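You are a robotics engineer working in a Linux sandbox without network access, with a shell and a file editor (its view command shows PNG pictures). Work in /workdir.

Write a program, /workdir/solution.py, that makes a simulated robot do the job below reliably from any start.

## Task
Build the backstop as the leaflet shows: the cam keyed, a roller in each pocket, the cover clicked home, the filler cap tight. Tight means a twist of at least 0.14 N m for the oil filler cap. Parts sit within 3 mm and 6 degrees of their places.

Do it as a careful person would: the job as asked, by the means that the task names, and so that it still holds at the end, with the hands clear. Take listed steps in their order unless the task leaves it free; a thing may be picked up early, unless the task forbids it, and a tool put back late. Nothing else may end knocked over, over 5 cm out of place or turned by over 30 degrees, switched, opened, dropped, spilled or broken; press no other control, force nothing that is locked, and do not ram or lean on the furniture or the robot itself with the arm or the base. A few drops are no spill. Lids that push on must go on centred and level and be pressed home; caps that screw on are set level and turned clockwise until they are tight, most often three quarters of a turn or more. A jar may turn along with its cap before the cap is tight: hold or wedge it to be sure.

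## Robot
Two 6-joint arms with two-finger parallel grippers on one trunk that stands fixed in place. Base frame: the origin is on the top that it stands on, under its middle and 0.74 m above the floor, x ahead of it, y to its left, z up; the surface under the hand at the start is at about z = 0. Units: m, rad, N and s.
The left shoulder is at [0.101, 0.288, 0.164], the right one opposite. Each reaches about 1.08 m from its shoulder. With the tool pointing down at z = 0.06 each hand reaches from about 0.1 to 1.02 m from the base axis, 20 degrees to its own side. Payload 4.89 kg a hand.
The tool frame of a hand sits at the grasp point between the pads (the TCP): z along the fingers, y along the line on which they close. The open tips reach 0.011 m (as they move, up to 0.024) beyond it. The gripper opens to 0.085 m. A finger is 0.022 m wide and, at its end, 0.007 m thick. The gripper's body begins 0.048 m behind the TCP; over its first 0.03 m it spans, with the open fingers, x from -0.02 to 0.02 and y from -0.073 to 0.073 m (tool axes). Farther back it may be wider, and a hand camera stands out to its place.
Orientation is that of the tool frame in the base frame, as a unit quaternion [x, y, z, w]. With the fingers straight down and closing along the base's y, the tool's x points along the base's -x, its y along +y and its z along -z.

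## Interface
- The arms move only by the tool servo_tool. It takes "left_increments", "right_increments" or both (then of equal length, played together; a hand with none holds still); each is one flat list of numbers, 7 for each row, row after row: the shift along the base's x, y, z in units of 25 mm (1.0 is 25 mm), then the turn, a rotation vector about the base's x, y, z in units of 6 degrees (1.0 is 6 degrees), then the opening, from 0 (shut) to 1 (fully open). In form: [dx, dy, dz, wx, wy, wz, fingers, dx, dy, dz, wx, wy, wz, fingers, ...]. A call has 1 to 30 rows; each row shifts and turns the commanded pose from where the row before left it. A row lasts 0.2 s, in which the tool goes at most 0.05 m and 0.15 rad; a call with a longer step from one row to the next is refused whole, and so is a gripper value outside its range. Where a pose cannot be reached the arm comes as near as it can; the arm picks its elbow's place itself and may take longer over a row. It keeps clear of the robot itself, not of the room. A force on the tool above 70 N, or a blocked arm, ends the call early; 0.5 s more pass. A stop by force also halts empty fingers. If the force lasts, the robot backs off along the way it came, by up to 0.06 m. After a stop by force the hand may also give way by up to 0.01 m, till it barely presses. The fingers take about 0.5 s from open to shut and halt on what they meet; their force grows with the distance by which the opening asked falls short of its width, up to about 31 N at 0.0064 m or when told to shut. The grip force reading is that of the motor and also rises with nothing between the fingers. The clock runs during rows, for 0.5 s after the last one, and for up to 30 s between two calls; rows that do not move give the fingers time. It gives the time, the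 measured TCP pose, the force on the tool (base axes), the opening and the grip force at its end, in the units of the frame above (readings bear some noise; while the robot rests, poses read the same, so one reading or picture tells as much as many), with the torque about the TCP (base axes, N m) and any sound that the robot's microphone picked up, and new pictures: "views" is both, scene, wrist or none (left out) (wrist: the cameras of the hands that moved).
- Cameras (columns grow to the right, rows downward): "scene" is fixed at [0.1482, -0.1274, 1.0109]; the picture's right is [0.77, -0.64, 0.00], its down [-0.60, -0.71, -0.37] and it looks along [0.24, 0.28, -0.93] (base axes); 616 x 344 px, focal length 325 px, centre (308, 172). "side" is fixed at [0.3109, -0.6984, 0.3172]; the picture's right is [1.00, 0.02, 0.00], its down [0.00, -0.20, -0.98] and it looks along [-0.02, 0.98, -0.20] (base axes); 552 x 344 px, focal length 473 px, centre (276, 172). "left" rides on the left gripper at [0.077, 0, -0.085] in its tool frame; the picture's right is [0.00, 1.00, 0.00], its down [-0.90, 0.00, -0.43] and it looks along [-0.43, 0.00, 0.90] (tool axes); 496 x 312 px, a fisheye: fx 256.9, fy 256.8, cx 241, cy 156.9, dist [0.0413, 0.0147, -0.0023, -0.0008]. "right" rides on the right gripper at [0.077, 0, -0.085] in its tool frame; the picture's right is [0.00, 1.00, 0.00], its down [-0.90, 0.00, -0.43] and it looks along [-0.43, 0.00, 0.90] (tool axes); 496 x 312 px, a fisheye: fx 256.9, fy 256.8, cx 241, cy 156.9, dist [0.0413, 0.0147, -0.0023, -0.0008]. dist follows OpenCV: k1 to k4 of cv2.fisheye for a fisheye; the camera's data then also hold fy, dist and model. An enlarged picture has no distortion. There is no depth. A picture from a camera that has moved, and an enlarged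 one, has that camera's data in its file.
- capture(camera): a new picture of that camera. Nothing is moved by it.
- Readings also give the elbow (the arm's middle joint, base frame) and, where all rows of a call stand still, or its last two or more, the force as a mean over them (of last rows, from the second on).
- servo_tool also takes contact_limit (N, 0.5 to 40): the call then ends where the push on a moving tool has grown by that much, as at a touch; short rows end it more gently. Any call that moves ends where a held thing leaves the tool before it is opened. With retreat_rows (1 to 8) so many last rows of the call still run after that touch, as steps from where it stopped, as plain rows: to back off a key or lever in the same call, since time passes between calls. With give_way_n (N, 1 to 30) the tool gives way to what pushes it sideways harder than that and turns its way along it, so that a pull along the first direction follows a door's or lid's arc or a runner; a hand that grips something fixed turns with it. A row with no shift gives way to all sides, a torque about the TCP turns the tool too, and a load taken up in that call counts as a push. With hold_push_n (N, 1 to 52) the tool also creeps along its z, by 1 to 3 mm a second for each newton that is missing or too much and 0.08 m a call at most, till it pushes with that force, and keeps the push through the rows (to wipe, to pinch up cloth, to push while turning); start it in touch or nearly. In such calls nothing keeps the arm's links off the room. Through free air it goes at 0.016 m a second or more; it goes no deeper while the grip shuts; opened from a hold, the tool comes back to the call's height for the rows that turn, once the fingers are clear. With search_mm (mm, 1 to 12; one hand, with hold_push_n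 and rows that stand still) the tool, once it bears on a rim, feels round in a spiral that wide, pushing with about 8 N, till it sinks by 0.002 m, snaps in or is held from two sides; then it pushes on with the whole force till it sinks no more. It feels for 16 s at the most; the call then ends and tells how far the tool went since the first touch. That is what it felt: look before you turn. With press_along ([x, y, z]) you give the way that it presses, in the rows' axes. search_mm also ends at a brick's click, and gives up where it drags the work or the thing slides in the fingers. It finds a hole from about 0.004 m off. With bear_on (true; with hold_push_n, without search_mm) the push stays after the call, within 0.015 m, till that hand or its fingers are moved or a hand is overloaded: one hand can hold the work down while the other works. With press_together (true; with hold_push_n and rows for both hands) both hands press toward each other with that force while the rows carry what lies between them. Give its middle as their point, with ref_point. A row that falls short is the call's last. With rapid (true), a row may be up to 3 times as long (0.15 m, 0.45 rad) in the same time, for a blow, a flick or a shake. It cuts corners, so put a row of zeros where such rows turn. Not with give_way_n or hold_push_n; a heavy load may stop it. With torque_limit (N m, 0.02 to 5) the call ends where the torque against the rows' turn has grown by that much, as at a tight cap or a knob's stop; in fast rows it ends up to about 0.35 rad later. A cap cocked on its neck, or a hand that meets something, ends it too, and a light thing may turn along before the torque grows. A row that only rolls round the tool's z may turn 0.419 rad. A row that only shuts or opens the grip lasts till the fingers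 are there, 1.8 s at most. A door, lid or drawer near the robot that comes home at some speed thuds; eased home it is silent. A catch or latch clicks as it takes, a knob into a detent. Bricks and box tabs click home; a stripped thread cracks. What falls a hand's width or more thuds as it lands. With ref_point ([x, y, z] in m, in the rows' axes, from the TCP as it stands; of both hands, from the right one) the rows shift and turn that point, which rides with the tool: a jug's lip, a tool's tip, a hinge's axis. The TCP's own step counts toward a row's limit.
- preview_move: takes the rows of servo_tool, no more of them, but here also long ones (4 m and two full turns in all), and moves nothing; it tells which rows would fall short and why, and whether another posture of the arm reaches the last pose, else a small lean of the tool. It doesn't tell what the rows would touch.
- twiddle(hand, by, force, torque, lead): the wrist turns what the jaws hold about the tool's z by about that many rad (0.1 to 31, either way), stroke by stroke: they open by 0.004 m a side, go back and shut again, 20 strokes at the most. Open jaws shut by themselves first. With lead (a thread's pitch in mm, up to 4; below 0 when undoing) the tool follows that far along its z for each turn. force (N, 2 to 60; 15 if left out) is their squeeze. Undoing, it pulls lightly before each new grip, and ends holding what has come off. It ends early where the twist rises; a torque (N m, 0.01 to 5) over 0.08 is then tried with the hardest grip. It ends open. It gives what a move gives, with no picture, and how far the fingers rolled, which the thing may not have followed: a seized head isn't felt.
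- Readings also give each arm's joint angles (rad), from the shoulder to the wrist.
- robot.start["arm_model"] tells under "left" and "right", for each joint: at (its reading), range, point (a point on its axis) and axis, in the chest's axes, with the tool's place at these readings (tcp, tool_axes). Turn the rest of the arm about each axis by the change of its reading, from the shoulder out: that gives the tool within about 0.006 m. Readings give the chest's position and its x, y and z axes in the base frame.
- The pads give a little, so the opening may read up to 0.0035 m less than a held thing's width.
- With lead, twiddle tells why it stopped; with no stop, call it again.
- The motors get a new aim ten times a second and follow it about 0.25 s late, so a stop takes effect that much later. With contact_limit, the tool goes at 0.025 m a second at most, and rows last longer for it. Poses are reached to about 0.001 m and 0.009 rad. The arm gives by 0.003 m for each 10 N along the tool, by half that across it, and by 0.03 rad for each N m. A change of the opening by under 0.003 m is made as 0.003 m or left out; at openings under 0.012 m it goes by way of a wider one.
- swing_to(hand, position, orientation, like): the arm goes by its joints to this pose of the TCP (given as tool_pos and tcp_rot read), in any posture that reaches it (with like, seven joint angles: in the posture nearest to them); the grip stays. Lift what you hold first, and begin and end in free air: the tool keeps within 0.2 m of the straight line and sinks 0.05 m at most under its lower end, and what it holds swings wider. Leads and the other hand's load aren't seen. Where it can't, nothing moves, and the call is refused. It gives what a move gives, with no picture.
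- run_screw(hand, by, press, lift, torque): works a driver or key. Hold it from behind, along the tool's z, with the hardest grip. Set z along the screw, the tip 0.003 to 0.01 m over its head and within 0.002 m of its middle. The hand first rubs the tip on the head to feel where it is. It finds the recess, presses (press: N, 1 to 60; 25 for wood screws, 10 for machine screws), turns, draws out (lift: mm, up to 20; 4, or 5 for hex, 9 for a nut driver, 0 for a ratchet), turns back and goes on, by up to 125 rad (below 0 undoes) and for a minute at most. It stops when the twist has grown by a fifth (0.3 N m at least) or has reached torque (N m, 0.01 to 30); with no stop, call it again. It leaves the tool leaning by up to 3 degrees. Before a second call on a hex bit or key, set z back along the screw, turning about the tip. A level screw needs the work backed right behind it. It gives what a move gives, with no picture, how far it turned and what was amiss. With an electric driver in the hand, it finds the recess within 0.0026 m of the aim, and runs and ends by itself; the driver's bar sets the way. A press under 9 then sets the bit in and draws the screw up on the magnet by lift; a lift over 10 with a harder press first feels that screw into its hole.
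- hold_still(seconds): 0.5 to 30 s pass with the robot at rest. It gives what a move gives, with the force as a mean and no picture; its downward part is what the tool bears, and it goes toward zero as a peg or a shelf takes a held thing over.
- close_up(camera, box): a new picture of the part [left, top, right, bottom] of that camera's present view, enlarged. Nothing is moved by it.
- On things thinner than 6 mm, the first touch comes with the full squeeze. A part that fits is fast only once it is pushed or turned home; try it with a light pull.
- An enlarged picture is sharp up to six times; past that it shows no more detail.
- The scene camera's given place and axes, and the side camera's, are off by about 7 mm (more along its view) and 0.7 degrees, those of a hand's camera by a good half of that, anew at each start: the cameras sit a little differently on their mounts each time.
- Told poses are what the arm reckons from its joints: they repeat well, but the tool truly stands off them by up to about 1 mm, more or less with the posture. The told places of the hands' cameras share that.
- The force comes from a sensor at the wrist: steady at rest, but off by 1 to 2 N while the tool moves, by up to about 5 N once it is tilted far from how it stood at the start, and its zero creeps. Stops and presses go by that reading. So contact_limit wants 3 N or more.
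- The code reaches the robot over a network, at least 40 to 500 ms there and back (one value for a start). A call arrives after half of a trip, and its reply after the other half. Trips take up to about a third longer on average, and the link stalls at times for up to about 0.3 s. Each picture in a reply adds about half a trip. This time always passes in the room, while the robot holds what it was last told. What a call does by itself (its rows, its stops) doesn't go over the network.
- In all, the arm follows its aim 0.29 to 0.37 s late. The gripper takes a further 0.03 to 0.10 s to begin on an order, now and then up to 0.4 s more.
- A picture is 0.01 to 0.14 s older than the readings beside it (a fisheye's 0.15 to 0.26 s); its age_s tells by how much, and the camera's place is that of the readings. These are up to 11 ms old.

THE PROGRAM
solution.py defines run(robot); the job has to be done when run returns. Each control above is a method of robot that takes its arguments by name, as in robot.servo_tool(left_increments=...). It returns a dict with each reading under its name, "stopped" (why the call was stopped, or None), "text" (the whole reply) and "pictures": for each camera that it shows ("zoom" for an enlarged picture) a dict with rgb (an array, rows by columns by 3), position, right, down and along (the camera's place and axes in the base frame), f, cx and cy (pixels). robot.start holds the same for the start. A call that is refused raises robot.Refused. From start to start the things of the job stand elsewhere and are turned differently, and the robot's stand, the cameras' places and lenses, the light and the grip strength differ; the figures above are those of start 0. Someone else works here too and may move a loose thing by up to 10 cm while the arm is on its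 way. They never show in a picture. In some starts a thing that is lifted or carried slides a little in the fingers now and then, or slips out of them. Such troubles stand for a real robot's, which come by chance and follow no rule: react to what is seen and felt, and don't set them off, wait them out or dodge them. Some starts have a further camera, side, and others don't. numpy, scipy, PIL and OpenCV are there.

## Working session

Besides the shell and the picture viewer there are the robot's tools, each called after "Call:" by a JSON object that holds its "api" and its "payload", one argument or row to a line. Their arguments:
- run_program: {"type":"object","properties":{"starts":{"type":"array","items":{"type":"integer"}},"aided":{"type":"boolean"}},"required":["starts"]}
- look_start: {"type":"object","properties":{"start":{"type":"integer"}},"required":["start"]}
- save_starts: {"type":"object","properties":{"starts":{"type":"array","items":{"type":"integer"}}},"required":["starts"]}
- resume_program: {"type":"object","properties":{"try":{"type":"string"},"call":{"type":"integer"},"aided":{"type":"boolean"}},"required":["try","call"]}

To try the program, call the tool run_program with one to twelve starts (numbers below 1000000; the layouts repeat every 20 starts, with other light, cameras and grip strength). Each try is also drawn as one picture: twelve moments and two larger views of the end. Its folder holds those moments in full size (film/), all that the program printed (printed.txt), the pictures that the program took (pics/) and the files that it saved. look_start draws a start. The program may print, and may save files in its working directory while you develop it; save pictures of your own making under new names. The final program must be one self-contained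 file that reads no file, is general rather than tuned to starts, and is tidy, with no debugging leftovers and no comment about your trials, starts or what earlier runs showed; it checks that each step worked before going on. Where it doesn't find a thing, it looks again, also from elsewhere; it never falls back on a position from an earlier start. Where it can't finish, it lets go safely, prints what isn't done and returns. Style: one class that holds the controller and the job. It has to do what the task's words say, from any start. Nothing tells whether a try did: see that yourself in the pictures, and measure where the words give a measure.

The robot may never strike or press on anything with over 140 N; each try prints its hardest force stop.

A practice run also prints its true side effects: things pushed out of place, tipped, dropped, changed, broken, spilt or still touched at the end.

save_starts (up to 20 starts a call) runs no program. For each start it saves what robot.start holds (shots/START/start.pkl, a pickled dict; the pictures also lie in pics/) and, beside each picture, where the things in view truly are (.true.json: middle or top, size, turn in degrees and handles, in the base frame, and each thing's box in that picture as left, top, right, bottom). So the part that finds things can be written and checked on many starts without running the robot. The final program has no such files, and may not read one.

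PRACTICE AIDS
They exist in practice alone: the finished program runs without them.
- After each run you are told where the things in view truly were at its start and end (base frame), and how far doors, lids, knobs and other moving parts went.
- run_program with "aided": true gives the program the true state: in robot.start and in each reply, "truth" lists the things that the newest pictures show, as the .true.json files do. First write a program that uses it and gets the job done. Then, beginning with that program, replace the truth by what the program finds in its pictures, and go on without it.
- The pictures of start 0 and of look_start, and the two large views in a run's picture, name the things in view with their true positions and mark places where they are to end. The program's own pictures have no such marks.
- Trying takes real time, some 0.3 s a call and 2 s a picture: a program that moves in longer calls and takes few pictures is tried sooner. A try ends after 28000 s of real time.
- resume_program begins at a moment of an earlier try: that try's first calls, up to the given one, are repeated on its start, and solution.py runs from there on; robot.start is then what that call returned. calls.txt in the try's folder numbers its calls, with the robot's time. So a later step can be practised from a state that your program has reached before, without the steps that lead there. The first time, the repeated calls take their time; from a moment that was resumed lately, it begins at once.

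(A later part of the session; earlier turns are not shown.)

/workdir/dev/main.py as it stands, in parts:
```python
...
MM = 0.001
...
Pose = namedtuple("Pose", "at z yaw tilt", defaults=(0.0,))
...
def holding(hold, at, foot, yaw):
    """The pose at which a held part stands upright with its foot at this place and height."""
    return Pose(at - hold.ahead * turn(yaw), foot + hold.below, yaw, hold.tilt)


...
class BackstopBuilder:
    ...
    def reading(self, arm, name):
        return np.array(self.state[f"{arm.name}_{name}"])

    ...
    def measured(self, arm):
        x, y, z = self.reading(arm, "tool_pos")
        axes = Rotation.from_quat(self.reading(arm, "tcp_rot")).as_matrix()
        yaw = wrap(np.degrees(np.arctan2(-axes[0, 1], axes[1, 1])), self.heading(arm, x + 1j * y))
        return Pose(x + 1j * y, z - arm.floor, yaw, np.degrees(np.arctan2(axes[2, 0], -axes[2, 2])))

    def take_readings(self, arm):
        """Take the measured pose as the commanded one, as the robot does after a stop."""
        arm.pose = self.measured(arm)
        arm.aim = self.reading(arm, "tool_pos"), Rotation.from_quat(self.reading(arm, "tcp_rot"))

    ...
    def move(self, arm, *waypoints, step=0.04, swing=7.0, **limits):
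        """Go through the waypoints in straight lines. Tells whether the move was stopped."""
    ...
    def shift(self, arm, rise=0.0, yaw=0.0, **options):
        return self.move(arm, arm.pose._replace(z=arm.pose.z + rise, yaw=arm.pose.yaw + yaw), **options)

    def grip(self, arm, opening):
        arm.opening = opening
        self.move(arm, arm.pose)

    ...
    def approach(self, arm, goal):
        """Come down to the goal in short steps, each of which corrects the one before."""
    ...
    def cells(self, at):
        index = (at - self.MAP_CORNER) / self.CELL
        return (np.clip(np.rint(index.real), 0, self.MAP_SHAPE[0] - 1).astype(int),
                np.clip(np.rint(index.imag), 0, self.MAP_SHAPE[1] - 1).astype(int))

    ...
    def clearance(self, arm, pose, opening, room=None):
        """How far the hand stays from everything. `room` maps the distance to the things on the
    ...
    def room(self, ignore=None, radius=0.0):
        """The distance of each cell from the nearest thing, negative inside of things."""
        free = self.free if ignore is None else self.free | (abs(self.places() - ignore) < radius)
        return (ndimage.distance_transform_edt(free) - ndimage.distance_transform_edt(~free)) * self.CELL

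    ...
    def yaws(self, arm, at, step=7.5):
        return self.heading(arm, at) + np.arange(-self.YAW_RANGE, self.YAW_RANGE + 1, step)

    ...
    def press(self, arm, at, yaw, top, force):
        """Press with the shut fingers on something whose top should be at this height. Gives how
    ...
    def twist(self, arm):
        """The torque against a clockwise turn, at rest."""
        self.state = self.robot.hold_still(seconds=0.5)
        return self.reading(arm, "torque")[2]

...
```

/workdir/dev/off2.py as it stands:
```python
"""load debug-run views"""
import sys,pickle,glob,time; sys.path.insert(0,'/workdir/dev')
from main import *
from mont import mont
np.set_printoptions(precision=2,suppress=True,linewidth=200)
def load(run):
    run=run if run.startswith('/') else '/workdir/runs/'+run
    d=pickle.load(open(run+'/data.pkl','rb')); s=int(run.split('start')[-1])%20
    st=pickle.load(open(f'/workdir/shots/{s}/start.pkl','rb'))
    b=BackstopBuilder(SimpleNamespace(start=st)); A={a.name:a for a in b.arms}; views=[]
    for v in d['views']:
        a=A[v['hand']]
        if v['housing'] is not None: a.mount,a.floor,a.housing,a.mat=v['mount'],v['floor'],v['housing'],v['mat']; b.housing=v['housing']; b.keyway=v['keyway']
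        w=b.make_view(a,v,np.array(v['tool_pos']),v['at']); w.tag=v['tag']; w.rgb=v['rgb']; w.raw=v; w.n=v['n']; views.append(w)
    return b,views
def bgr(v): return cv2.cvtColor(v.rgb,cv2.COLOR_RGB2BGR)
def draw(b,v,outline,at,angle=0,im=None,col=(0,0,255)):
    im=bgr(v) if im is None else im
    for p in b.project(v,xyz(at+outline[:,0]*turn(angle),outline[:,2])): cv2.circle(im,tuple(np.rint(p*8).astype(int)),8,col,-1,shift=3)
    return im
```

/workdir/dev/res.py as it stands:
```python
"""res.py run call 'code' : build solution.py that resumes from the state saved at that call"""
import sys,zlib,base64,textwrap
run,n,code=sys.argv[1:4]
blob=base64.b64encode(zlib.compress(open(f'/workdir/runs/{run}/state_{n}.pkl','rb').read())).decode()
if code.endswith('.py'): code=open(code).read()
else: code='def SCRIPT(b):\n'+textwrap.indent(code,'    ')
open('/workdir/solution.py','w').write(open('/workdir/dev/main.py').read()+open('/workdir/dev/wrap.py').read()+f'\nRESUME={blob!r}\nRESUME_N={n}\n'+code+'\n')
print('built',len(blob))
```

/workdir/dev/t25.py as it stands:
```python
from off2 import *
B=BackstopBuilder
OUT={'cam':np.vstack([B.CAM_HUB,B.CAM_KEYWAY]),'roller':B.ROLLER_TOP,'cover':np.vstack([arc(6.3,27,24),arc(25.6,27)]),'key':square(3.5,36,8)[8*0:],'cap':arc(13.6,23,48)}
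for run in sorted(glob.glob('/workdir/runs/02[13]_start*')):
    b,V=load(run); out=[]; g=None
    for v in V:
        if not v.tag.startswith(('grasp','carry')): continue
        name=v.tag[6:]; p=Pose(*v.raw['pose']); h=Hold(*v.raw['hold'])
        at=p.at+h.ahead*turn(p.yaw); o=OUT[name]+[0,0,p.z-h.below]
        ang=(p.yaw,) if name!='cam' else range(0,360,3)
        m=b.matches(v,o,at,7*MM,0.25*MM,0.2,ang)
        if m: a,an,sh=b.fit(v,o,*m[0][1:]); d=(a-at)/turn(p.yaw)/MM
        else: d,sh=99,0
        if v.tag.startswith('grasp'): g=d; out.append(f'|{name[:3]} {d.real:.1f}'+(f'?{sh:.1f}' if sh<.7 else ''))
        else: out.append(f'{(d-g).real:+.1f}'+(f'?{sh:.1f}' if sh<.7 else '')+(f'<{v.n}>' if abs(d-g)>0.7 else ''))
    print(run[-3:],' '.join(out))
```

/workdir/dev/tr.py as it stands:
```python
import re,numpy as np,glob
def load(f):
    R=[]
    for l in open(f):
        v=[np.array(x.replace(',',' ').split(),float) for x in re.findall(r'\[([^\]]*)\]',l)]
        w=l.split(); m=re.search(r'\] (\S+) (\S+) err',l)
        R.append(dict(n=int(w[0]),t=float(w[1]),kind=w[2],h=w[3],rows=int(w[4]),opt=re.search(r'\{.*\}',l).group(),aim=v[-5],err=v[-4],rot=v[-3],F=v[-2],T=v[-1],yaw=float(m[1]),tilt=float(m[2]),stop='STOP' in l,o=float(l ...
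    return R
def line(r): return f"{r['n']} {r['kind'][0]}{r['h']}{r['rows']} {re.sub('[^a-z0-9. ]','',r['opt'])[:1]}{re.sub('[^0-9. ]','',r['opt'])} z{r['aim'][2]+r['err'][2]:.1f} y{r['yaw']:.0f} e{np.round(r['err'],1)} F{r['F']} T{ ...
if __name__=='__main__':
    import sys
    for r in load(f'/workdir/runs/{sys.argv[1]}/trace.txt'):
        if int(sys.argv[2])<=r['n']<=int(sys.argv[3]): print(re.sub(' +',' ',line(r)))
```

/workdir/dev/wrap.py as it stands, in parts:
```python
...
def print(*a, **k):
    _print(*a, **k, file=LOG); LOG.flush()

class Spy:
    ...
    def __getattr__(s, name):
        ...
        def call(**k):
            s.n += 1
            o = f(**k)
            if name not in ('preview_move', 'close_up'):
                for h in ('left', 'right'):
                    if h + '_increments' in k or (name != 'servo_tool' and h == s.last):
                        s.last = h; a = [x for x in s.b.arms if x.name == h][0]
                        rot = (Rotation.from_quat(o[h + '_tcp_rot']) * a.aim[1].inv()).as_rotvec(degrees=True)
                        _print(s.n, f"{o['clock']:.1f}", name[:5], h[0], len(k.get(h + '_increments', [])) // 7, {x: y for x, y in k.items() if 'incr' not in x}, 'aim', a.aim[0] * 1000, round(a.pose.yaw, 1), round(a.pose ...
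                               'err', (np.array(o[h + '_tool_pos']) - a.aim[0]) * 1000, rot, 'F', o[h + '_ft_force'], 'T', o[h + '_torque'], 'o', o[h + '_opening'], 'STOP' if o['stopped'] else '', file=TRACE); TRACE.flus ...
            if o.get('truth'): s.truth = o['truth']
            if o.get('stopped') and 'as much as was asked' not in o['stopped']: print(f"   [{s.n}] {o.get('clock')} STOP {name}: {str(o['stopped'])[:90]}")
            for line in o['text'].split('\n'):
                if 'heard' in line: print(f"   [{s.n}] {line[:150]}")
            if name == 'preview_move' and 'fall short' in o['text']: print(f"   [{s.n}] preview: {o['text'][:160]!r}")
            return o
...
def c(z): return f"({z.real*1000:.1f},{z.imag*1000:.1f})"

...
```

```bash
cd /workdir/dev; python tr.py 023_start213 150 158 | cut -c1-170; echo; python tr.py 023_start211 186 196 | cut -c1-170;  echo; python tr.py 024_start204 22 60 | cut -c1-150; cat mont.py
cat > t26.py <<'E'
from off2 import *
b,V=load('024_start204')
ims=[bgr(v) for v in V if 'roller' in v.tag]
print([(v.tag,v.n) for v in V if 'roller' in v.tag])
ims=[cv2.resize(i,(250,250)) for i in ims]
cv2.imwrite('a.png',np.vstack([np.hstack(ims[k:k+5]) for k in (0,5,10)]))
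E
python t26.py
```

```text
150 hl0 s 0.5 z140.7 y-4 e[-0.1 0.4 0.6] F[-0.6 -0.8 -2.1] T[ 0.12 0.08 -0.07] o60.8
153 sl6 z78.0 y-4 e[-0.1 -0.1 0.4] F[-0.6 -0.3 -1.5] T[ 0.08 0.07 -0.01] o21.8
154 hl0 s 0.5 z78.1 y-4 e[-0. -0. 0.5] F[-0.8 -0.2 -1.7] T[ 0.08 0.06 -0.01] o21.8
155 sl2 z75.2 y-4 e[ 0.1 -0.2 -0.4] F[-0.9 0. -2.3] T[0.01 0.11 0. ] o21.8
156 sl8 c 6 z58.1 y-4 e[-0.4 -0.1 13.5] F[-1.2 0. -1.9] T[ 0.03 0.01 -0.03] o21.8 STOP
157 sl5 z98.2 y-4 e[-0.3 -0. 0.1] F[-1.2 -0.3 -2.3] T[ 0.08 0.08 -0.04] o21.8
158 sl16 z360.4 y0 e[-0.2 -0.4 1.2] F[ 0.1 -0.6 0.1] T[ 0.14 -0.02 -0.01] o21.8

186 sr2 z76.3 y4 e[-0.6 0.2 0.1] F[ 0.2 0.2 -0.8] T[-0.05 0.09 0.04] o22.1
187 sr2 z74.0 y4 e[ 0.4 -0.8 -0.2] F[-0.1 0.4 -0.3] T[-0.07 0.03 0.06] o22.1
188 sr2 z72.2 y4 e[0.2 0.6 0. ] F[-0.4 0.9 -0.8] T[-0.11 0.01 0.08] o22.1
189 sr2 z70.0 y4 e[-0.4 -0.7 -0.2] F[ 0.3 0.2 -0.2] T[-0.04 0.06 0.05] o22.1
190 sr7 c 6 z45.1 y4 e[ 0.2 0.6 -0.1] F[ 0.4 -0.2 -0.3] T[0.01 0.09 0.02] o22.1
191 sr1 z45.2 y4 e[0.2 0.6 0. ] F[ 0.4 -0.2 0. ] T[0. 0.06 0.02] o11.5
193 sr3 z74.9 y4 e[ 0.2 0.6 -0.3] F[-0.3 0.3 -1.5] T[-0.06 0.08 0.02] o7.9
195 sr21 z78.1 y107 e[-180.1 -157.5 -25.1] F[ 0. 0.3 -1.4] T[-0.07 0.11 0.03] o0.0 STOP
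196 hr0 s 0.5 z78.1 y4 e[0. 0. 0.] F[ 0.3 0.3 -1.5] T[-0.06 0.16 0.03] o0.0

22 sl1 z42.2 y0 e[0.2 0.1 0. ] F[ 0. -0.4 -0.1] T[0.05 0.02 0.01] o52.4
23 sl9 z122.4 y0 e[-0.4 0.6 0.2] F[-0.4 -0.2 -0.8] T[ 0.03 -0.06 0. ] o52.4
24 sl16 z360.0 y0 e[0.2 0.3 0. ] F[-0.3 -0.6 -0.3] T[ 0.08 -0.05 -0.02] o52.4
25 hl0 s 0.5 z360.0 y0 e[0.2 0.2 0. ] F[-0.2 -0.6 0. ] T[ 0.07 -0.04 -0.01] o52.4
26 sr18 z89.6 y0 e[ 0. 0.1 -0.4] F[-0.1 0.1 -0.5] T[-0.02 0. 0. ] o21.6
27 hr0 s 0.5 z89.7 y0 e[ 0.2 0.1 -0.3] F[ 0. 0.1 -0.2] T[-0.03 0. 0. ] o21.6
28 sr16 c 6 z34.9 y0 e[0.3 0.4 4.9] F[-0.1 0.1 0.1] T[-0.02 0. 0. ] o21.6 STOP
29 sr1 z35.3 y0 e[0.3 0.4 0.4] F[-1. 0.7 0.7] T[-0.14 -0.14 0. ] o11.6
31 sr8 z105.7 y0 e[ 0. -0.2 0.8] F[ 0. 0.7 -1.6] T[-0.09 0.01 -0.01] o11.6
32 sr11 z101.1 y0 e[ 0. -0.2 1.1] F[ 0. 0. -0.6] T[ 0. 0.01 -0.02] o11.6
34 sr11 z100.4 y0 e[0.6 0.2 0.4] F[-0.1 1.5 -1.4] T[-0.22 0. -0.02] o11.6
36 sr11 z100.6 y0 e[-0.2 -0.3 0.6] F[-0.2 0.7 -0.3] T[-0.09 -0.02 -0.01] o11.6
38 sr11 z100.4 y0 e[-0.2 0.6 0.4] F[-0.9 1.7 -0.8] T[-0.23 -0.09 -0.04] o11.6
40 sr19 c 4 z35.3 y0 e[0.7 0.7 7.3] F[-0.3 0.9 0.8] T[-0.11 -0.04 -0.01] o11.6 STOP
41 sr1 z35.3 y0 e[0.6 0.7 0. ] F[-0.1 0.9 0.6] T[-0.13 0. -0.01] o23.7
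42 sr9 z115.4 y0 e[0.2 0.3 0.1] F[-0.1 1. -0.6] T[-0.15 -0.01 -0.03] o23.7
43 sr12 z89.9 y0 e[ 0.5 0. -0.1] F[-0.3 0.7 -0.9] T[-0.11 -0.02 -0.01] o23.7
44 hr0 s 0.5 z90.0 y0 e[0.4 0.1 0. ] F[-0.2 0.4 -0.8] T[-0.07 -0.01 -0.01] o23.7
45 sr16 c 6 z29.5 y0 e[-0.3 0.1 -0.5] F[-0.5 0.5 0.4] T[-0.08 -0.05 0. ] o23.7
46 sr1 z29.5 y0 e[-0.3 0.1 -0.5] F[-0.7 0.5 0.4] T[-0.08 -0.07 0. ] o11.6
48 sr8 z99.9 y0 e[-0.3 -0.1 -0.1] F[-0.1 0.5 -1.7] T[-0.05 -0.01 -0.01] o11.6
49 sr11 z99.7 y0 e[ 0.3 0. -0.3] F[-0.1 0.5 -0.8] T[-0.06 0.01 -0.01] o11.6
51 sr11 z99.8 y0 e[-0.4 0.3 -0.2] F[ 0.3 1.2 -0.4] T[-0.16 0.08 0.01] o11.6
53 sr11 z100.0 y0 e[ 0. -0.3 0. ] F[-0.2 0.9 -0.4] T[-0.12 0. -0.02] o11.6
55 sr11 z99.9 y0 e[ 0.5 0.2 -0.1] F[-0.3 0.7 -0.3] T[-0.09 -0.01 -0.03] o11.6
57 sr19 c 4 z31.7 y0 e[0.2 0.3 3.7] F[-0.3 1.1 1.3] T[-0.14 -0.05 -0.01] o11.6 STOP
58 sr1 z31.6 y0 e[ 0.2 0.3 -0.1] F[-0.6 0.8 0.1] T[-0.1 -0.08 0. ] o23.7
59 sr8 z111.8 y0 e[0. 0.4 0.1] F[ 0.3 0.6 -1.4] T[-0.07 0.07 -0.01] o23.7
60 sr10 z89.8 y0 e[-0.1 0.4 -0.2] F[ 0. 0.1 -0.1] T[-0.01 0.02 -0.01] o23.7
import sys,cv2,numpy as np
def mont(files,cols,out,scale=1.0,labels=None):
    ims=[cv2.imread(f) if isinstance(f,str) else f for f in files]
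    ims=[cv2.resize(i,None,fx=scale,fy=scale,interpolation=cv2.INTER_CUBIC if scale>1 else cv2.INTER_AREA) if scale!=1 else i.copy() for i in ims]
    h=max(i.shape[0] for i in ims); w=max(i.shape[1] for i in ims)
    rows=(len(ims)+cols-1)//cols
    M=np.zeros((h*rows,w*cols,3),np.uint8)
    for k,i in enumerate(ims):
        if labels is not None: cv2.putText(i,str(labels[k]),(4,16),0,0.55,(0,255,255),2)
        M[k//cols*h:k//cols*h+i.shape[0],k%cols*w:k%cols*w+i.shape[1]]=i
    cv2.imwrite(out,M)
if __name__=='__main__':
    mont(sys.argv[4:],int(sys.argv[2]),sys.argv[1],float(sys.argv[3]))
[('grasp_roller', 30), ('carry_roller', 33), ('carry_roller', 35), ('carry_roller', 37), ('carry_roller', 39), ('grasp_roller', 47), ('carry_roller', 50), ('carry_roller', 52), ('carry_roller', 54), ('carry_roller', 56), ('grasp_roller', 64), ('carry_roller', 67), ('carry_roller', 69), ('carry_roller', 71), ('carry_roller', 73)]
```

View /workdir/dev/a.png

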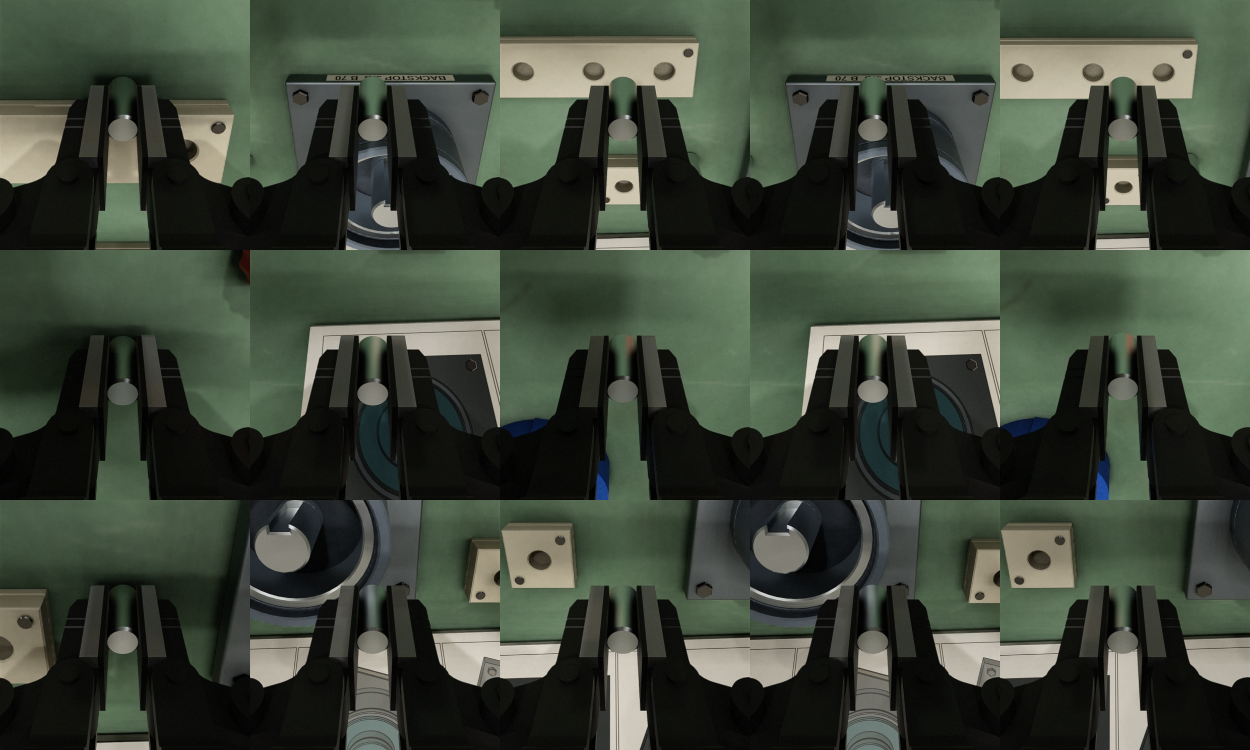

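```bash
cd /workdir/dev; cat > t27.py <<'E'
from off2 import *
import json
for run,n,at in (('023_start213',146,0.5094+0.2135j),('023_start205',140,0.525+0.0j)):
    b,V=load(run); d=pickle.load(open(f'/workdir/runs/{run}/state_{n}.pkl','rb')); b.__dict__.update(d)
    for a in b.arms: a.pose=Pose(*a.pose)
    T=V[0].raw['truth']
    print([(t['name'],np.round(t.get('centre',t.get('top')),3),t.get('size'),t.get('turn')) for v in V for t in (v.raw['truth'] or []) if 'leaf' in t['name']][:1])
    print(np.round(b.leaflet[250:520:10],3))
    part=b.PARTS['roller']; arm=b.arms[0]; room=b.room(at,9*MM)
    print([(int(y),round(b.clearance(arm,holding(part.hold,at,0,y),0.022,room)*1000)) for y in b.yaws(arm,at,15)])
    im=(b.free*120).astype(np.uint8); im[b.cells(b.leaflet+0j)[0],np.arange(700)]=255
    cv2.imwrite('a.png' if n==146 else 'b.png',im[::-1,::-1])
cv2.imwrite('a.png',np.hstack([cv2.imread('a.png'),cv2.imread('b.png')]))
E
python t27.py
```

```text
[('backstop leaflet', array([0.65, 0.04, 0.13]), [0.42, 0.193, 0.265], None)]
[0.64 0.56 0.56 0.56 0.55 0.55 0.55 0.55 0.55 0.55 0.55 0.55 0.55 0.55 0.54 0.54 0.54 0.54 0.54 0.54 0.54 0.54 0.54 0.57 0.61 0.61 0.61]
[(-169, 12), (-154, 10), (-139, 8), (-124, 7), (-109, 5), (-94, 4), (-79, 3), (-64, 3), (-49, 5), (-34, 6), (-19, 7), (-4, 9), (10, 8), (25, 7), (40, 6), (55, 5), (70, 5), (85, 3), (100, 4), (115, 5), (130, 7), (145, 6)]
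[('backstop leaflet', array([0.66, 0.14, 0.13]), [0.42, 0.193, 0.265], None)]
[0.64 0.64 0.64 0.64 0.64 0.64 0.56 0.56 0.56 0.56 0.56 0.56 0.56 0.56 0.56 0.56 0.56 0.56 0.56 0.56 0.56 0.56 0.56 0.56 0.56 0.56 0.56]
[(-189, 2), (-174, 4), (-159, 5), (-144, 7), (-129, 9), (-114, 8), (-99, 4), (-84, 4), (-69, 3), (-54, 2), (-39, 2), (-24, 2), (-9, 2), (5, 3), (20, 5), (35, 7), (50, 8), (65, 7), (80, 6), (95, 3), (110, 2), (125, 1)]
```

View /workdir/dev/a.png

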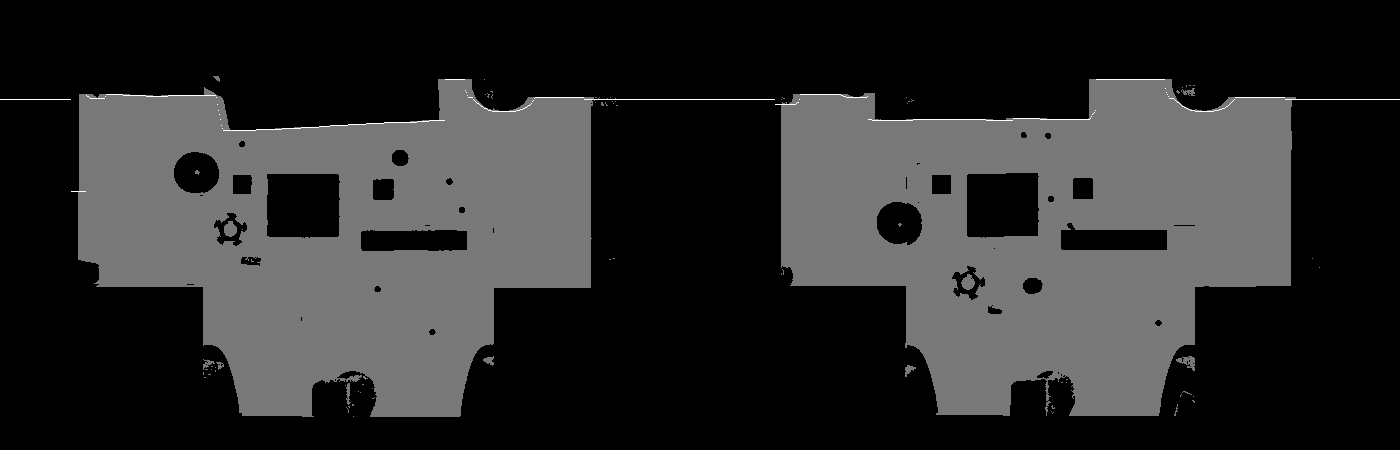

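```bash
cd /workdir; ls shots/13/pics shots/5/pics | head -40; ls runs/023_start213/film; python - <<'E'
import json,glob
for s in (13,5,0):
    for f in glob.glob(f'/workdir/shots/{s}/pics/*scene*.true.json'):
        d=json.load(open(f)); d=d if isinstance(d,list) else d.get('things',d)
        for t in d:
            if 'leaf' in t['name']: print(s,t)
E
```

```text
shots/13/pics:
000_left.json
000_left.png
000_left.true.json
000_right.json
000_right.png
000_right.true.json
000_scene.json
000_scene.png
000_scene.true.json
000_side.json
000_side.png
000_side.true.json

shots/5/pics:
000_left.json
000_left.png
000_left.true.json
000_right.json
000_right.png
000_right.true.json
000_scene.json
000_scene.png
000_scene.true.json
000_side.json
000_side.png
000_side.true.json
00_0s.png
01_22s.png
02_47s.png
03_68s.png
04_99s.png
05_134s.png
06_169s.png
07_212s.png
08_265s.png
09_315s.png
10_393s.png
11_485s.png
13 {'name': 'backstop leaflet', 'centre': [0.649, 0.036, 0.133], 'size': [0.42, 0.193, 0.265], 'yaw': -87.0, 'tilt': 0, 'foot_top_z': [0.0, 0.265], 'box': [89, 57, 242, 247]}
5 {'name': 'backstop leaflet', 'centre': [0.662, 0.135, 0.133], 'size': [0.42, 0.193, 0.265], 'yaw': -90.0, 'tilt': 0, 'foot_top_z': [0.0, 0.265], 'box': [144, 0, 323, 122]}
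0 {'name': 'backstop leaflet', 'centre': [0.622, 0.038, 0.133], 'size': [0.42, 0.193, 0.265], 'yaw': -80.0, 'tilt': 0, 'foot_top_z': [0.0, 0.265], 'box': [314, 65, 449, 223]}
```

View /workdir/start0/pics/000_side.png

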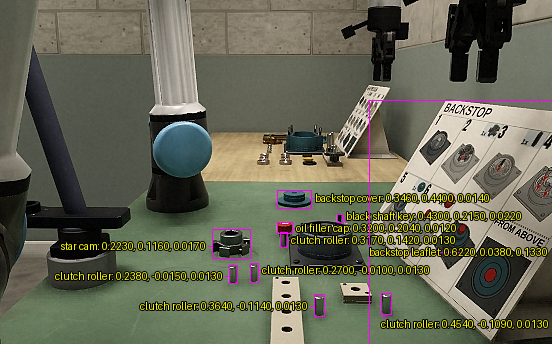

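```bash
cd /workdir; python - <<'E'
import cv2,numpy as np,pickle
ims=[]
for s in (0,5,13):
    st=pickle.load(open(f'shots/{s}/start.pkl','rb')); c=st['pictures']['side']
    im=cv2.cvtColor(c['rgb'],cv2.COLOR_RGB2BGR)
    cen,yaw={0:((0.622,0.038),-80),5:((0.662,0.135),-90),13:((0.649,0.036),-87)}[s]
    u=np.array([np.cos(np.radians(yaw+180)),np.sin(np.radians(yaw+180)),0]); back=np.array([u[1],-u[0],0])
    R=np.array([c['right'],c['down'],c['along']])
    im=cv2.resize(im,None,fx=2,fy=2,interpolation=cv2.INTER_CUBIC)
    def P(p):
        q=R@(p-c['position']); return tuple(np.rint(2*(np.array([c['cx'],c['cy']])+c['f']*q[:2]/q[2])).astype(int))
    for e in (0.21,):
        p0=np.r_[cen,0]+e*u-0.0965*back
        for slope,col in ((1.4,(0,0,255)),(1.73,(0,255,0)),(2.14,(255,0,0))):
            cv2.line(im,P(p0),P(p0+0.265/slope*back+[0,0,0.265]),col,1)
    ims.append(im[120:620,660:1104])
cv2.imwrite('dev/a.png',np.hstack(ims))
E
```

```text
(no output)
```

View /workdir/dev/a.png

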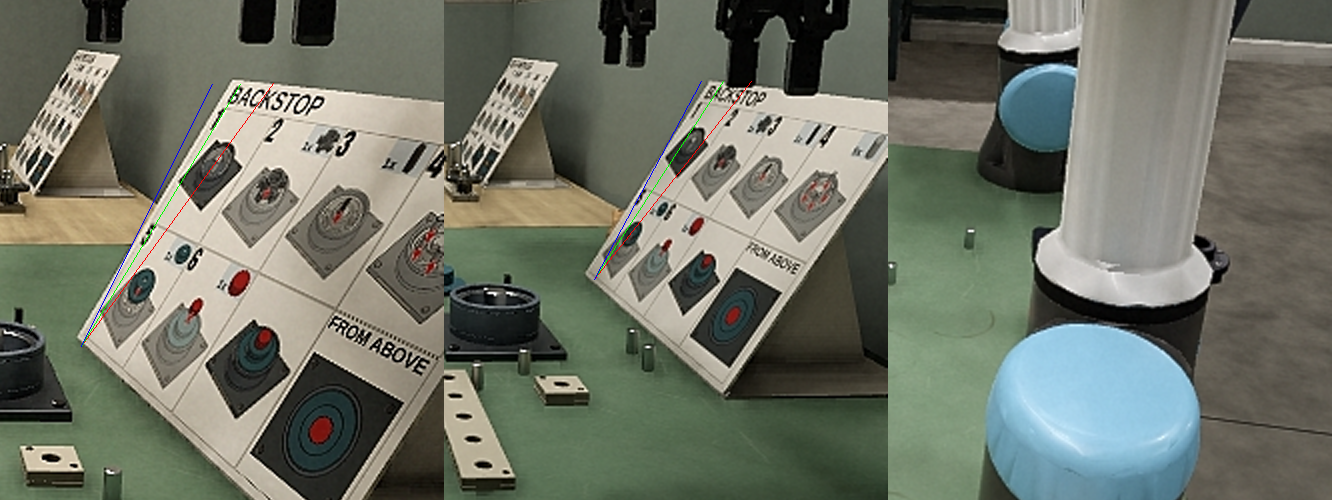

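```bash
cd /workdir/runs; grep -h "preview" 023_start213/log.txt | head -8 | cut -c1-260; grep -c preview 023_*/log.txt; cd ../dev; sed -i "s/02\[13\]_start/024_start/" t25.py; python t25.py
```

```text
023_start204/log.txt:0
023_start205/log.txt:0
023_start206/log.txt:0
023_start210/log.txt:0
023_start211/log.txt:0
023_start212/log.txt:1
023_start213/log.txt:0
023_start214/log.txt:2
023_start215/log.txt:0
023_start216/log.txt:0
204 |cam -5.7?0.2 -0.1?0.3 +0.1?0.2<16> -0.2?0.3 +0.1?0.3<20> |rol 5.0?0.4 -0.3?0.4 -0.4?0.4 -0.3?0.5 -0.3?0.5 |rol 99.0?0.0 -104.3?0.2<50> -103.9?0.3<52> -103.6?0.2<54> -103.7?0.3<56> |rol 99.0?0.0 -104.0?0.3<67> +0.0?0.0 -103.8?0.3<71> +0.0?0.0
211 |cam -6.0 -0.1 -0.0 -0.1 -0.0 |rol 2.1 -0.0 +0.5?0.3<35> |rol 1.3 -0.0 -0.1 -0.0 -0.0 |rol 2.4 -0.0 -0.1 -0.0 -0.1
213 |cam -5.6?0.5 |rol 2.2 +0.3?0.5 +0.0 +0.1 +0.1 |rol 1.8 -0.1 -0.0 -0.1 -0.0 |rol 2.3 -0.1 +0.0 -0.0 +0.0
```

```bash
cd /workdir/dev; cat > t26.py <<'E'
from off2 import *
b,V=load('024_start204')
V=[v for v in V if 'roller' in v.tag][5:10]
print([(v.rgb.shape,v.centre) for v in V])
h=V[0].rgb.shape[0]
ims=[]
for v in V:
    d=v.centre-V[0].centre
    im=cv2.warpAffine(bgr(v),np.float32([[1,0,-d[0]],[0,1,-d[1]]]),(h,h))[int(h*.28):int(h*.7),int(h*.36):int(h*.62)]
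    im=cv2.resize(cv2.convertScaleAbs(im,alpha=1.5),(260,420),interpolation=cv2.INTER_CUBIC)
    for y in range(0,420,30): im[y,::4]=(0,0,255)
    ims.append(im)
cv2.imwrite('a.png',np.hstack(ims))
E
python t26.py
```

```text
[((496, 496, 3), array([244.3,  71.9])), ((496, 496, 3), array([244.3,  71.9])), ((496, 496, 3), array([244.3,  71.9])), ((496, 496, 3), array([244.3,  71.9])), ((496, 496, 3), array([244.3,  71.9]))]
```

View /workdir/dev/a.png

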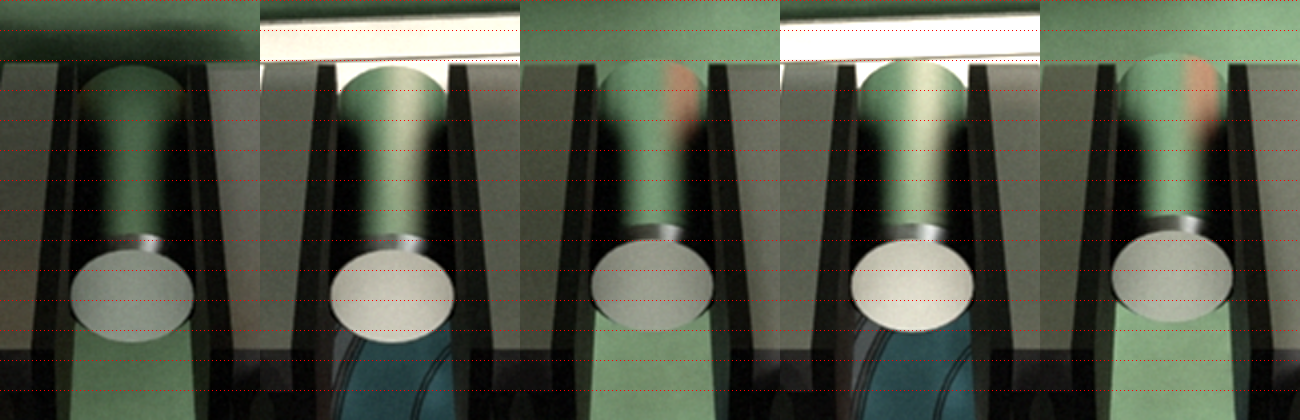

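```bash
cd /workdir/dev; cat > t28.py <<'E'
from tr import *
import pickle
for run in sorted(glob.glob('/workdir/runs/02[0134]_start*')):
    try: log=open(run+'/log.txt').read(); R=load(run+'/trace.txt')
    except Exception as e: continue
    for n in re.findall(r'\[(\d+)\] \S+ STOP servo_tool: stopped in row \d+ \S+ hand\): the held',log):
        i=[k for k,r in enumerate(R) if r['n']==int(n)][0]
        p=lambda r:(r['aim']+r['err']).round()
        print(run[-12:],n,'from',p(R[i-1]),'lost',p(R[i]),'goal',R[i]['aim'].round(),'o before',R[i-1]['o'],'dt',round(R[i]['t']-R[i-2]['t'],1))
print()
for run in sorted(glob.glob('/workdir/runs/023_start*')):
    R=load(run+'/trace.txt')
    print(run[-3:],[(round(r['aim'][2]+r['err'][2],1),tuple(r['F'])) for r in R if "'contact_limit': 10" in r['opt']])
E
python t28.py | sed 's/np.float64//g'; grep -h "heard" ../runs/023_start215/log.txt; grep -n "cap" ../runs/023_start21[56]/log.txt | cut -c1-200
```

```text
/020_start43 316 from [391.  95. 113.] lost [390.  95. 113.] goal [390.  95. 106.] o before 0.0 dt 5.6
023_start204 318 from [271. 412.  63.] lost [316. 292. 103.] goal [390.  95. 101.] o before 0.0528 dt 4.3
023_start210 328 from [497. 403.  63.] lost [458. 291. 102.] goal [391.  96. 101.] o before 0.0528 dt 5.0
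023_start211 195 from [ 167. -136.   75.] lost [ 167. -136.   78.] goal [347.  22. 103.] o before 0.0079 dt 2.2
023_start211 278 from [ 422. -205.   75.] lost [392. -97. 115.] goal [372. -20. 115.] o before 0.0115 dt 6.3
023_start213 266 from [ 376. -222.   76.] lost [389. -20. 116.] goal [391.   8. 116.] o before 0.0115 dt 8.1
024_start211 34 from [320. -54.  99.] lost [ 320. -105.  100.] goal [ 320. -204.  100.] o before 0.0115 dt 4.4
024_start213 12 from [341. 238.  43.] lost [340. 238.  99.] goal [340. 238. 113.] o before 0.0397 dt 3.9

204 [((82.0), ((-2.7), (-3.8), (5.5))), ((80.6), ((-1.7), (0.4), (-0.2)))]
205 [((78.7), ((-0.1), (-1.0), (-0.4)))]
206 [((79.6), ((0.2), (-0.5), (2.4)))]
210 [((79.1), ((-0.2), (-0.2), (0.4)))]
211 []
212 [((79.6), ((-0.5), (0.6), (0.5)))]
213 []
214 [((80.1), ((1.4), (-0.2), (1.7)))]
215 [((79.8), ((1.1), (0.2), (1.8)))]
216 [((80.1), ((0.4), (0.4), (-0.8)))]
   [371] heard: snap
   [446] heard: pop
../runs/023_start215/log.txt:3:[82] t=134 keyway 180.03 [('cover', '(344.0,205.0)', 0.91), ('cover', '(345.0,204.0)', 0.92), ('key', '(380.0,115.0)', 0.85), ('cam', '(167.0,187.0)', 0.78), ('roller', 
../runs/023_start215/log.txt:51:[372] t=568 install cap
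../runs/023_start215/log.txt:52:[379] t=582 inspect left cap (160.1,-193.8) -> ('(158.6,-193.6)', 0.0, 0.0, 0.0)
../runs/023_start215/log.txt:53:[390] t=598 pick cap True yaw 11 open 0.0293
../runs/023_start215/log.txt:55:cap 104.2 1.4 270 [-0.01  0.13  0.01] [0.3 0.8 3.1]
../runs/023_start215/log.txt:56:cap 101.8 1.4 270 [-0.01  0.09 -0.01] [-0.1  0.8  2.9]
../runs/023_start215/log.txt:57:cap 101.9 1.4 270 [0.01 0.11 0.01] [-0.4  0.2  2.9]
../runs/023_start215/log.txt:59:cap 101.9 1.3 255 [-0.05  0.07 -0.14] [0.4 0.2 0.9]
../runs/023_start215/log.txt:61:cap twists [0.14 0.17 0.11 0.13 0.12 0.13 0.13] -0.01 [-0.2  1.2  6. ]
../runs/023_start215/log.txt:63:cap 101.6 0.0 1 [ 0.    0.09 -0.05] [ 0.6 -0.1  1.1]
../runs/023_start215/log.txt:64:cap twists [0.17 0.17 0.16 0.16 0.15 0.18 0.17] -0.013 [-1.1  1.8  9.3]
../runs/023_start215/log.txt:65:cap top -0.06800919578044129
../runs/023_start216/log.txt:3:[82] t=120 keyway 179.87 [('cap', '(414.1,182.9)', 1.0), ('key', '(379.0,166.0)', 0.9), ('cap', '(413.6,179.7)', 1.0), ('cam', '(169.0,-9.0)', 0.81), ('key', '(269.0,-86
../runs/023_start216/log.txt:50:[361] t=524 install cap
../runs/023_start216/log.txt:51:[370] t=544 inspect left cap (414.1,182.9) -> ('(413.7,179.0)', 0.0, 0.0, 0.0)
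../runs/023_start216/log.txt:52:[381] t=558 pick cap True yaw 19 open 0.0295
../runs/023_start216/log.txt:54:cap 104.5 1.6 270 [-0.02 -0.01  0.03] [-0.5  0.5  3.2]
../runs/023_start216/log.txt:55:cap 102.5 1.5 270 [ 0.12 -0.16  0.04] [-2.4  0.4  5.6]
../runs/023_start216/log.txt:56:cap 102.5 1.6 270 [0.08 0.04 0.03] [-0.6  1.   6.3]
../runs/023_start216/log.txt:58:cap 101.8 1.2 247 [-0.07  0.06 -0.08] [1.  0.4 1.2]
../runs/023_start216/log.txt:59:cap twists [0.11 0.15 0.18 0.17 0.18 0.18 0.19] 0.007 [-1.5  1.7  8.5]
../runs/023_start216/log.txt:60:cap top -0.2635695941447386
```

```bash
cd /workdir/dev; cat x_cap.py | head -50; python tr.py 023_start215 436 470 | cut -c1-140; ls ../runs/022_start21 ../runs/021_start21 | tr '\n' ' '
```

```text
def place_cap(self, arm):
    part = arm.load.part
    first, last = self.yaws(arm, self.housing)[[-3, 2]]
    variant = VARIANT[0]
    if variant == 0: first = self.heading(arm, self.housing)
    if not self.insert(arm, arm.housing, first, 77 * MM, 68.5 * MM, 4):
        return False
    top = self.lower(arm, arm.pose.z - 4 * MM, 4)
    self.stack = 93 * MM
    print('variant', variant)
    def show(tag):
        p = self.measured(arm)
        print(tag, round((top - p.z) / MM, 1), round(p.yaw), round(p.tilt, 1), c(p.at - arm.housing), self.reading(arm, "torque"), self.reading(arm, "ft_force"), self.state['stopped'],
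              [l for l in self.state['text'].split('\n') if not l.startswith(('left', 'right', 'chest', 'clock'))])
    if variant == 0:
        for k in range(5):
            self.state = self.robot.twiddle(hand=arm.name, by=7.0, force=15, torque=0.16, lead=2.0); show('tw')
            if 'tight' in self.state['text'] or 'rose' in self.state['text']: break
        self.take_readings(arm); arm.opening = part.width + 10 * MM; arm.load = None
        self.shift(arm, rise=0.03, step=0.01)
        return True
    opts = dict(hold_push_n=8) if variant == 1 else dict(hold_push_n=8, give_way_n=2)
    for _ in range(8):
        tight = False
        for half in range(2):
            tight = self.shift(arm, yaw=-140, swing=7.0, torque_limit=0.09, **opts); show('cap')
            self.take_readings(arm)
            if tight: break
        if tight: break
        self.grip(arm, part.width + 10 * MM)
        z = self.measured(arm).z
        self.take_readings(arm)
        self.move(arm, Pose(arm.housing, z + 4 * MM, arm.pose.yaw), Pose(arm.housing, z + 4 * MM, first), swing=22)
        self.trim(arm, 0.7); self.move(arm, Pose(arm.housing, z, first), Pose(arm.housing, z, first))
        self.grip(arm, 0.0); show('grip')
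    for _ in range(8):
        self.shift(arm, yaw=-4.0, swing=1.5, **opts); show('  twist'); self.take_readings(arm)
    self.let_go(arm, 10 * MM)
    return True
Debug.place_cap = place_cap
VARIANT = [0]
def SCRIPT(b):
    t = [x for x in b.robot.start['truth'] if 'key' in x['name']]
    VARIANT[0] = {(380, 165): 0, (380, 215): 1}.get((round(t[0]['centre'][0] * 1000), round(t[0]['centre'][1] * 1000)), 2) if t else 2
    b.run()
436 sl1 z102.4 y94 e[ 0.1 -0.4 0.2] F[-0.3 0.1 1.3] T[-0.03 0.09 0. ] o28.8
437 sl1 z102.4 y94 e[ 0.2 -0.4 2.9] F[-1.4 1.7 8.5] T[0.01 0.15 0. ] o28.8
438 sl30 t 0.07 z101.1 y-176 e[ 0.2 -0. 1.6] F[0.4 0.2 0.9] T[-0.05 0.07 -0.14] o28.8 STOP
439 sl1 z101.0 y-161 e[ 0. 0. -0.1] F[0.4 0.3 0.4] T[-0.03 0.05 -0.02] o39.6
440 sl13 z108.5 y94 e[ 0.2 -0. 0.3] F[0.5 0.6 0. ] T[-0.08 0.07 -0.03] o39.6
441 sl2 z105.1 y94 e[ 0.4 -0. -0.1] F[ 0.9 0.3 -0.4] T[-0.03 0.14 -0.02] o39.6
442 sl2 z101.7 y94 e[ 0. 0.2 -0.5] F[ 1. -0.2 0. ] T[ 0.04 0.14 -0.01] o39.6
443 hl0 s 0.5 z101.8 y94 e[ 0. 0.1 -0.4] F[ 1.1 -0.3 0. ] T[0.05 0.17 0. ] o39.6
444 hl0 s 0.5 z101.8 y94 e[ 0. 0.1 -0.4] F[0.8 0. 0. ] T[ 0.01 0.11 -0.02] o39.6
445 hl0 s 0.5 z101.8 y94 e[ 0. 0.1 -0.4] F[0.8 0. 0. ] T[ 0.01 0.11 -0.01] o39.6
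446 sl1 z101.8 y94 e[-0.3 0.2 -0.4] F[ 1.4 -0.1 0. ] T[ 0.04 0.15 -0.02] o29.5
447 sl1 z101.7 y94 e[-0.3 0.2 2.2] F[0.2 1. 5.4] T[ 0.06 0.19 -0.02] o29.5
448 sl3 z101.7 y90 e[-0.1 0.1 2.2] F[-0.9 1.7 8.1] T[0.03 0.13 0.14] o29.5
449 hl0 s 0.5 z101.7 y90 e[-0.1 0.1 2.2] F[-0.9 1.9 8.1] T[-0.01 0.12 0.13] o29.5
450 sl3 z101.7 y86 e[-0.1 0.1 2.2] F[-0.6 2. 8. ] T[-0.01 0.18 0.18] o29.5
451 hl0 s 0.5 z101.7 y86 e[-0.1 0.1 2.2] F[-0.5 2.1 8.2] T[-0.02 0.19 0.16] o29.5
452 sl3 z101.7 y82 e[-0.1 -0. 2.2] F[-0.4 1.2 6. ] T[0. 0.09 0.1 ] o29.5
453 hl0 s 0.5 z101.7 y82 e[-0.1 -0. 2.2] F[-0.2 1. 5.7] T[0.03 0.12 0.1 ] o29.5
454 sl3 z101.7 y78 e[-0.1 -0. 2.2] F[-0.2 1.1 6. ] T[0.03 0.12 0.13] o29.5
455 hl0 s 0.5 z101.7 y78 e[-0.1 -0. 2.2] F[0.1 1.1 6. ] T[0.02 0.14 0.12] o29.5
456 sl3 z101.7 y74 e[-0.1 0.1 2.2] F[-0.3 1.2 5.9] T[0. 0.11 0.12] o29.5
457 hl0 s 0.5 z101.7 y74 e[-0.1 0.1 2.2] F[-0.4 1.3 5.8] T[-0.01 0.1 0.11] o29.5
458 sl3 z101.7 y70 e[ 0. -0. 2.2] F[-0.2 1. 6.3] T[-0.03 0.11 0.12] o29.5
459 hl0 s 0.5 z101.7 y70 e[ 0. -0. 2.2] F[0.1 1.3 6.4] T[-0.02 0.15 0.12] o29.5
460 sl3 z101.7 y66 e[-0.1 0.1 2.2] F[-0.1 1.2 6.4] T[0.06 0.14 0.11] o29.5
461 hl0 s 0.5 z101.7 y66 e[-0.1 0.1 2.2] F[-0.2 1.2 6. ] T[0.02 0.11 0.12] o29.5
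462 sl1 z101.6 y66 e[-0.1 0.1 2.1] F[ 0.6 0.4 -0.3] T[-0.04 0.08 -0.02] o39.1
463 sl3 z108.2 y94 e[0. 0.1 0. ] F[ 0.5 -0.4 0. ] T[ 0.08 0.06 -0.03] o39.1
464 sl2 z105.2 y94 e[ 0.2 -0. 0. ] F[0.5 0.3 0. ] T[-0.02 0.08 -0.02] o39.1
465 sl2 z101.8 y94 e[-1. -0.3 -0.4] F[1.6 0.5 0.4] T[-0.05 0.22 -0.02] o39.1
466 hl0 s 0.5 z101.9 y94 e[-0.9 -0.3 -0.3] F[1.1 0.4 0.4] T[-0.04 0.16 -0.02] o39.1
467 hl0 s 0.5 z101.9 y94 e[-0.9 -0.3 -0.3] F[1.3 0.5 0.3] T[-0.05 0.18 -0.01] o39.1
468 hl0 s 0.5 z101.9 y94 e[-0.9 -0.3 -0.3] F[1.2 0.4 0.6] T[-0.04 0.18 -0.02] o39.1
469 sl1 z102.1 y94 e[-0.5 -0.3 -0.1] F[ 1. 0.4 -0.1] T[-0.02 0.13 -0.01] o29.5
470 sl1 z102.1 y94 e[-0.5 -0.3 2.6] F[-0.7 1.9 7.6] T[ 0.01 0.18 -0.01] o29.5
../runs/021_start21: calls.txt data.pkl film film.png log.txt pics printed.txt solution.py state_112.pkl state_141.pkl state_172.pkl state_202.pkl state_236.pkl state_269.pkl state_298.pkl state_331.pkl state_82.pkl trace.txt  ../runs/022_start21: calls.txt data.pkl film film.png log.txt pics printed.txt solution.py trace.txt 
```

```bash
cd /workdir/dev; cat > x3.py <<'E'
def SCRIPT(b):
    arm = b.arms[0]; b.take_readings(arm); arm.opening = 0.039; b.stack = 0.093
    print(list(b.state.keys()))
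    def truth(tag):
        o = b.robot.capture(camera='left')
        print(tag, [(t['name'][-5:], t['centre'], t.get('yaw'), t.get('tilt'), {k: v for k, v in t.items() if k not in ('name', 'centre', 'yaw', 'tilt', 'size', 'box', 'foot_top_z')}) for t in o['truth'] if 'cover' in t['name'] or 'cap' in t['name']])
    truth('before')
    b.grip(arm, 0.0); print(repr(b.state['text'][-300:])); truth('gripped')
    b.grip(arm, 0.039); truth('opened')
    start = arm.pose
    b.shift(arm, rise=0.03)
    print('press', b.press(arm, arm.housing, start.yaw, 86.8 * MM, 38)[0]); truth('pressed')
    for pre in (2.7, 5.5, 8.5):
        b.grip(arm, 0.039); b.approach(arm, start._replace(at=arm.housing, z=0.108)); b.move(arm, *[start._replace(at=arm.housing, z=0.102)] * 2)
        zero = np.mean([b.twist(arm) for _ in range(3)])
        b.grip(arm, 0.0); b.shift(arm, rise=-pre * MM); tw = []
        for _ in range(6):
            b.shift(arm, yaw=-4.0, swing=1.5); tw.append(b.twist(arm) - zero)
        print(pre, np.round(tw, 2), b.reading(arm, 'ft_force'), round(b.measured(arm).z * 1000, 1)); truth('twisted')
    b.grip(arm, 0.039); b.shift(arm, rise=0.04); truth('end')
E
python res.py 023_start215 372 x3.py; sed -n 443,447p ../runs/023_start215/calls.txt | cut -c1-150
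```

```text
built 11448
443 711.0 s hold_still
444 712.3 s hold_still
445 713.6 s hold_still
446 714.9 s servo_tool
447 716.0 s servo_tool
```

Call:
{"api": "resume_program", "payload": {
  "try": "023_start215",
  "call": 445,
  "aided": true
}}

```text
start 215: the program ran to its end; ended at 714 s after 1 calls; force stops 0; side effects: none; picture: runs/025_start215/film.png
truly, at the start (base frame, m): star cam middle [0.166, 0.188, 0.017], turned 174.0 degrees; black shaft key middle [0.38, 0.115, 0.022], turned -90.0 degrees; clutch roller middle [0.209, -0.019, 0.013], turned -167.0 degrees; clutch roller middle [0.217, 0.119, 0.013], turned 172.0 degrees; clutch roller middle [0.211, 0.084, 0.013], turned 154.0 degrees; clutch roller middle [0.234, -0.087, 0.013], turned -24.0 degrees; clutch roller middle [0.41, -0.118, 0.013], turned -2.0 degrees; backstop cover middle [0.344, 0.204, 0.014], turned -60.0 degrees; oil filler cap middle [0.158, -0.194, 0.012], turned -40.0 degrees; backstop leaflet middle [0.571, 0.022, 0.133], turned -82.0 degrees; wire brush middle [0.61, 0.395, 0.02], turned -110.0 degrees; masking tape middle [0.59, -0.405, 0.013], turned -90.0 degrees
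truly, at the end (base frame, m): star cam middle [0.339, -0.005, 0.035], turned -90.0 degrees; black shaft key middle [0.327, -0.005, 0.042], turned -90.0 degrees; clutch roller middle [0.369, -0.006, 0.031], turned 12.0 degrees; clutch roller middle [0.316, -0.021, 0.031], turned 156.0 degrees; clutch roller middle [0.348, -0.033, 0.031], turned -132.0 degrees; clutch roller middle [0.349, 0.022, 0.031], turned 43.0 degrees; clutch roller middle [0.317, 0.012, 0.031], turned 68.0 degrees; backstop cover middle [0.34, -0.005, 0.058], turned -61.0 degrees; oil filler cap middle [0.34, -0.005, 0.075], turned 62.0 degrees; backstop leaflet middle [0.571, 0.022, 0.133], turned -82.0 degrees
ec(degrees=True)
                              ~^^^^^^^^^^^^^^^^
KeyError: 'left_tcp_rot'
```

```bash
cd /workdir/dev; sed -i "s/if name not in ('preview_move', 'close_up'):/if name not in ('preview_move', 'close_up', 'capture'):/" wrap.py; python res.py 023_start215 372 x3.py
```

```text
built 11448
```

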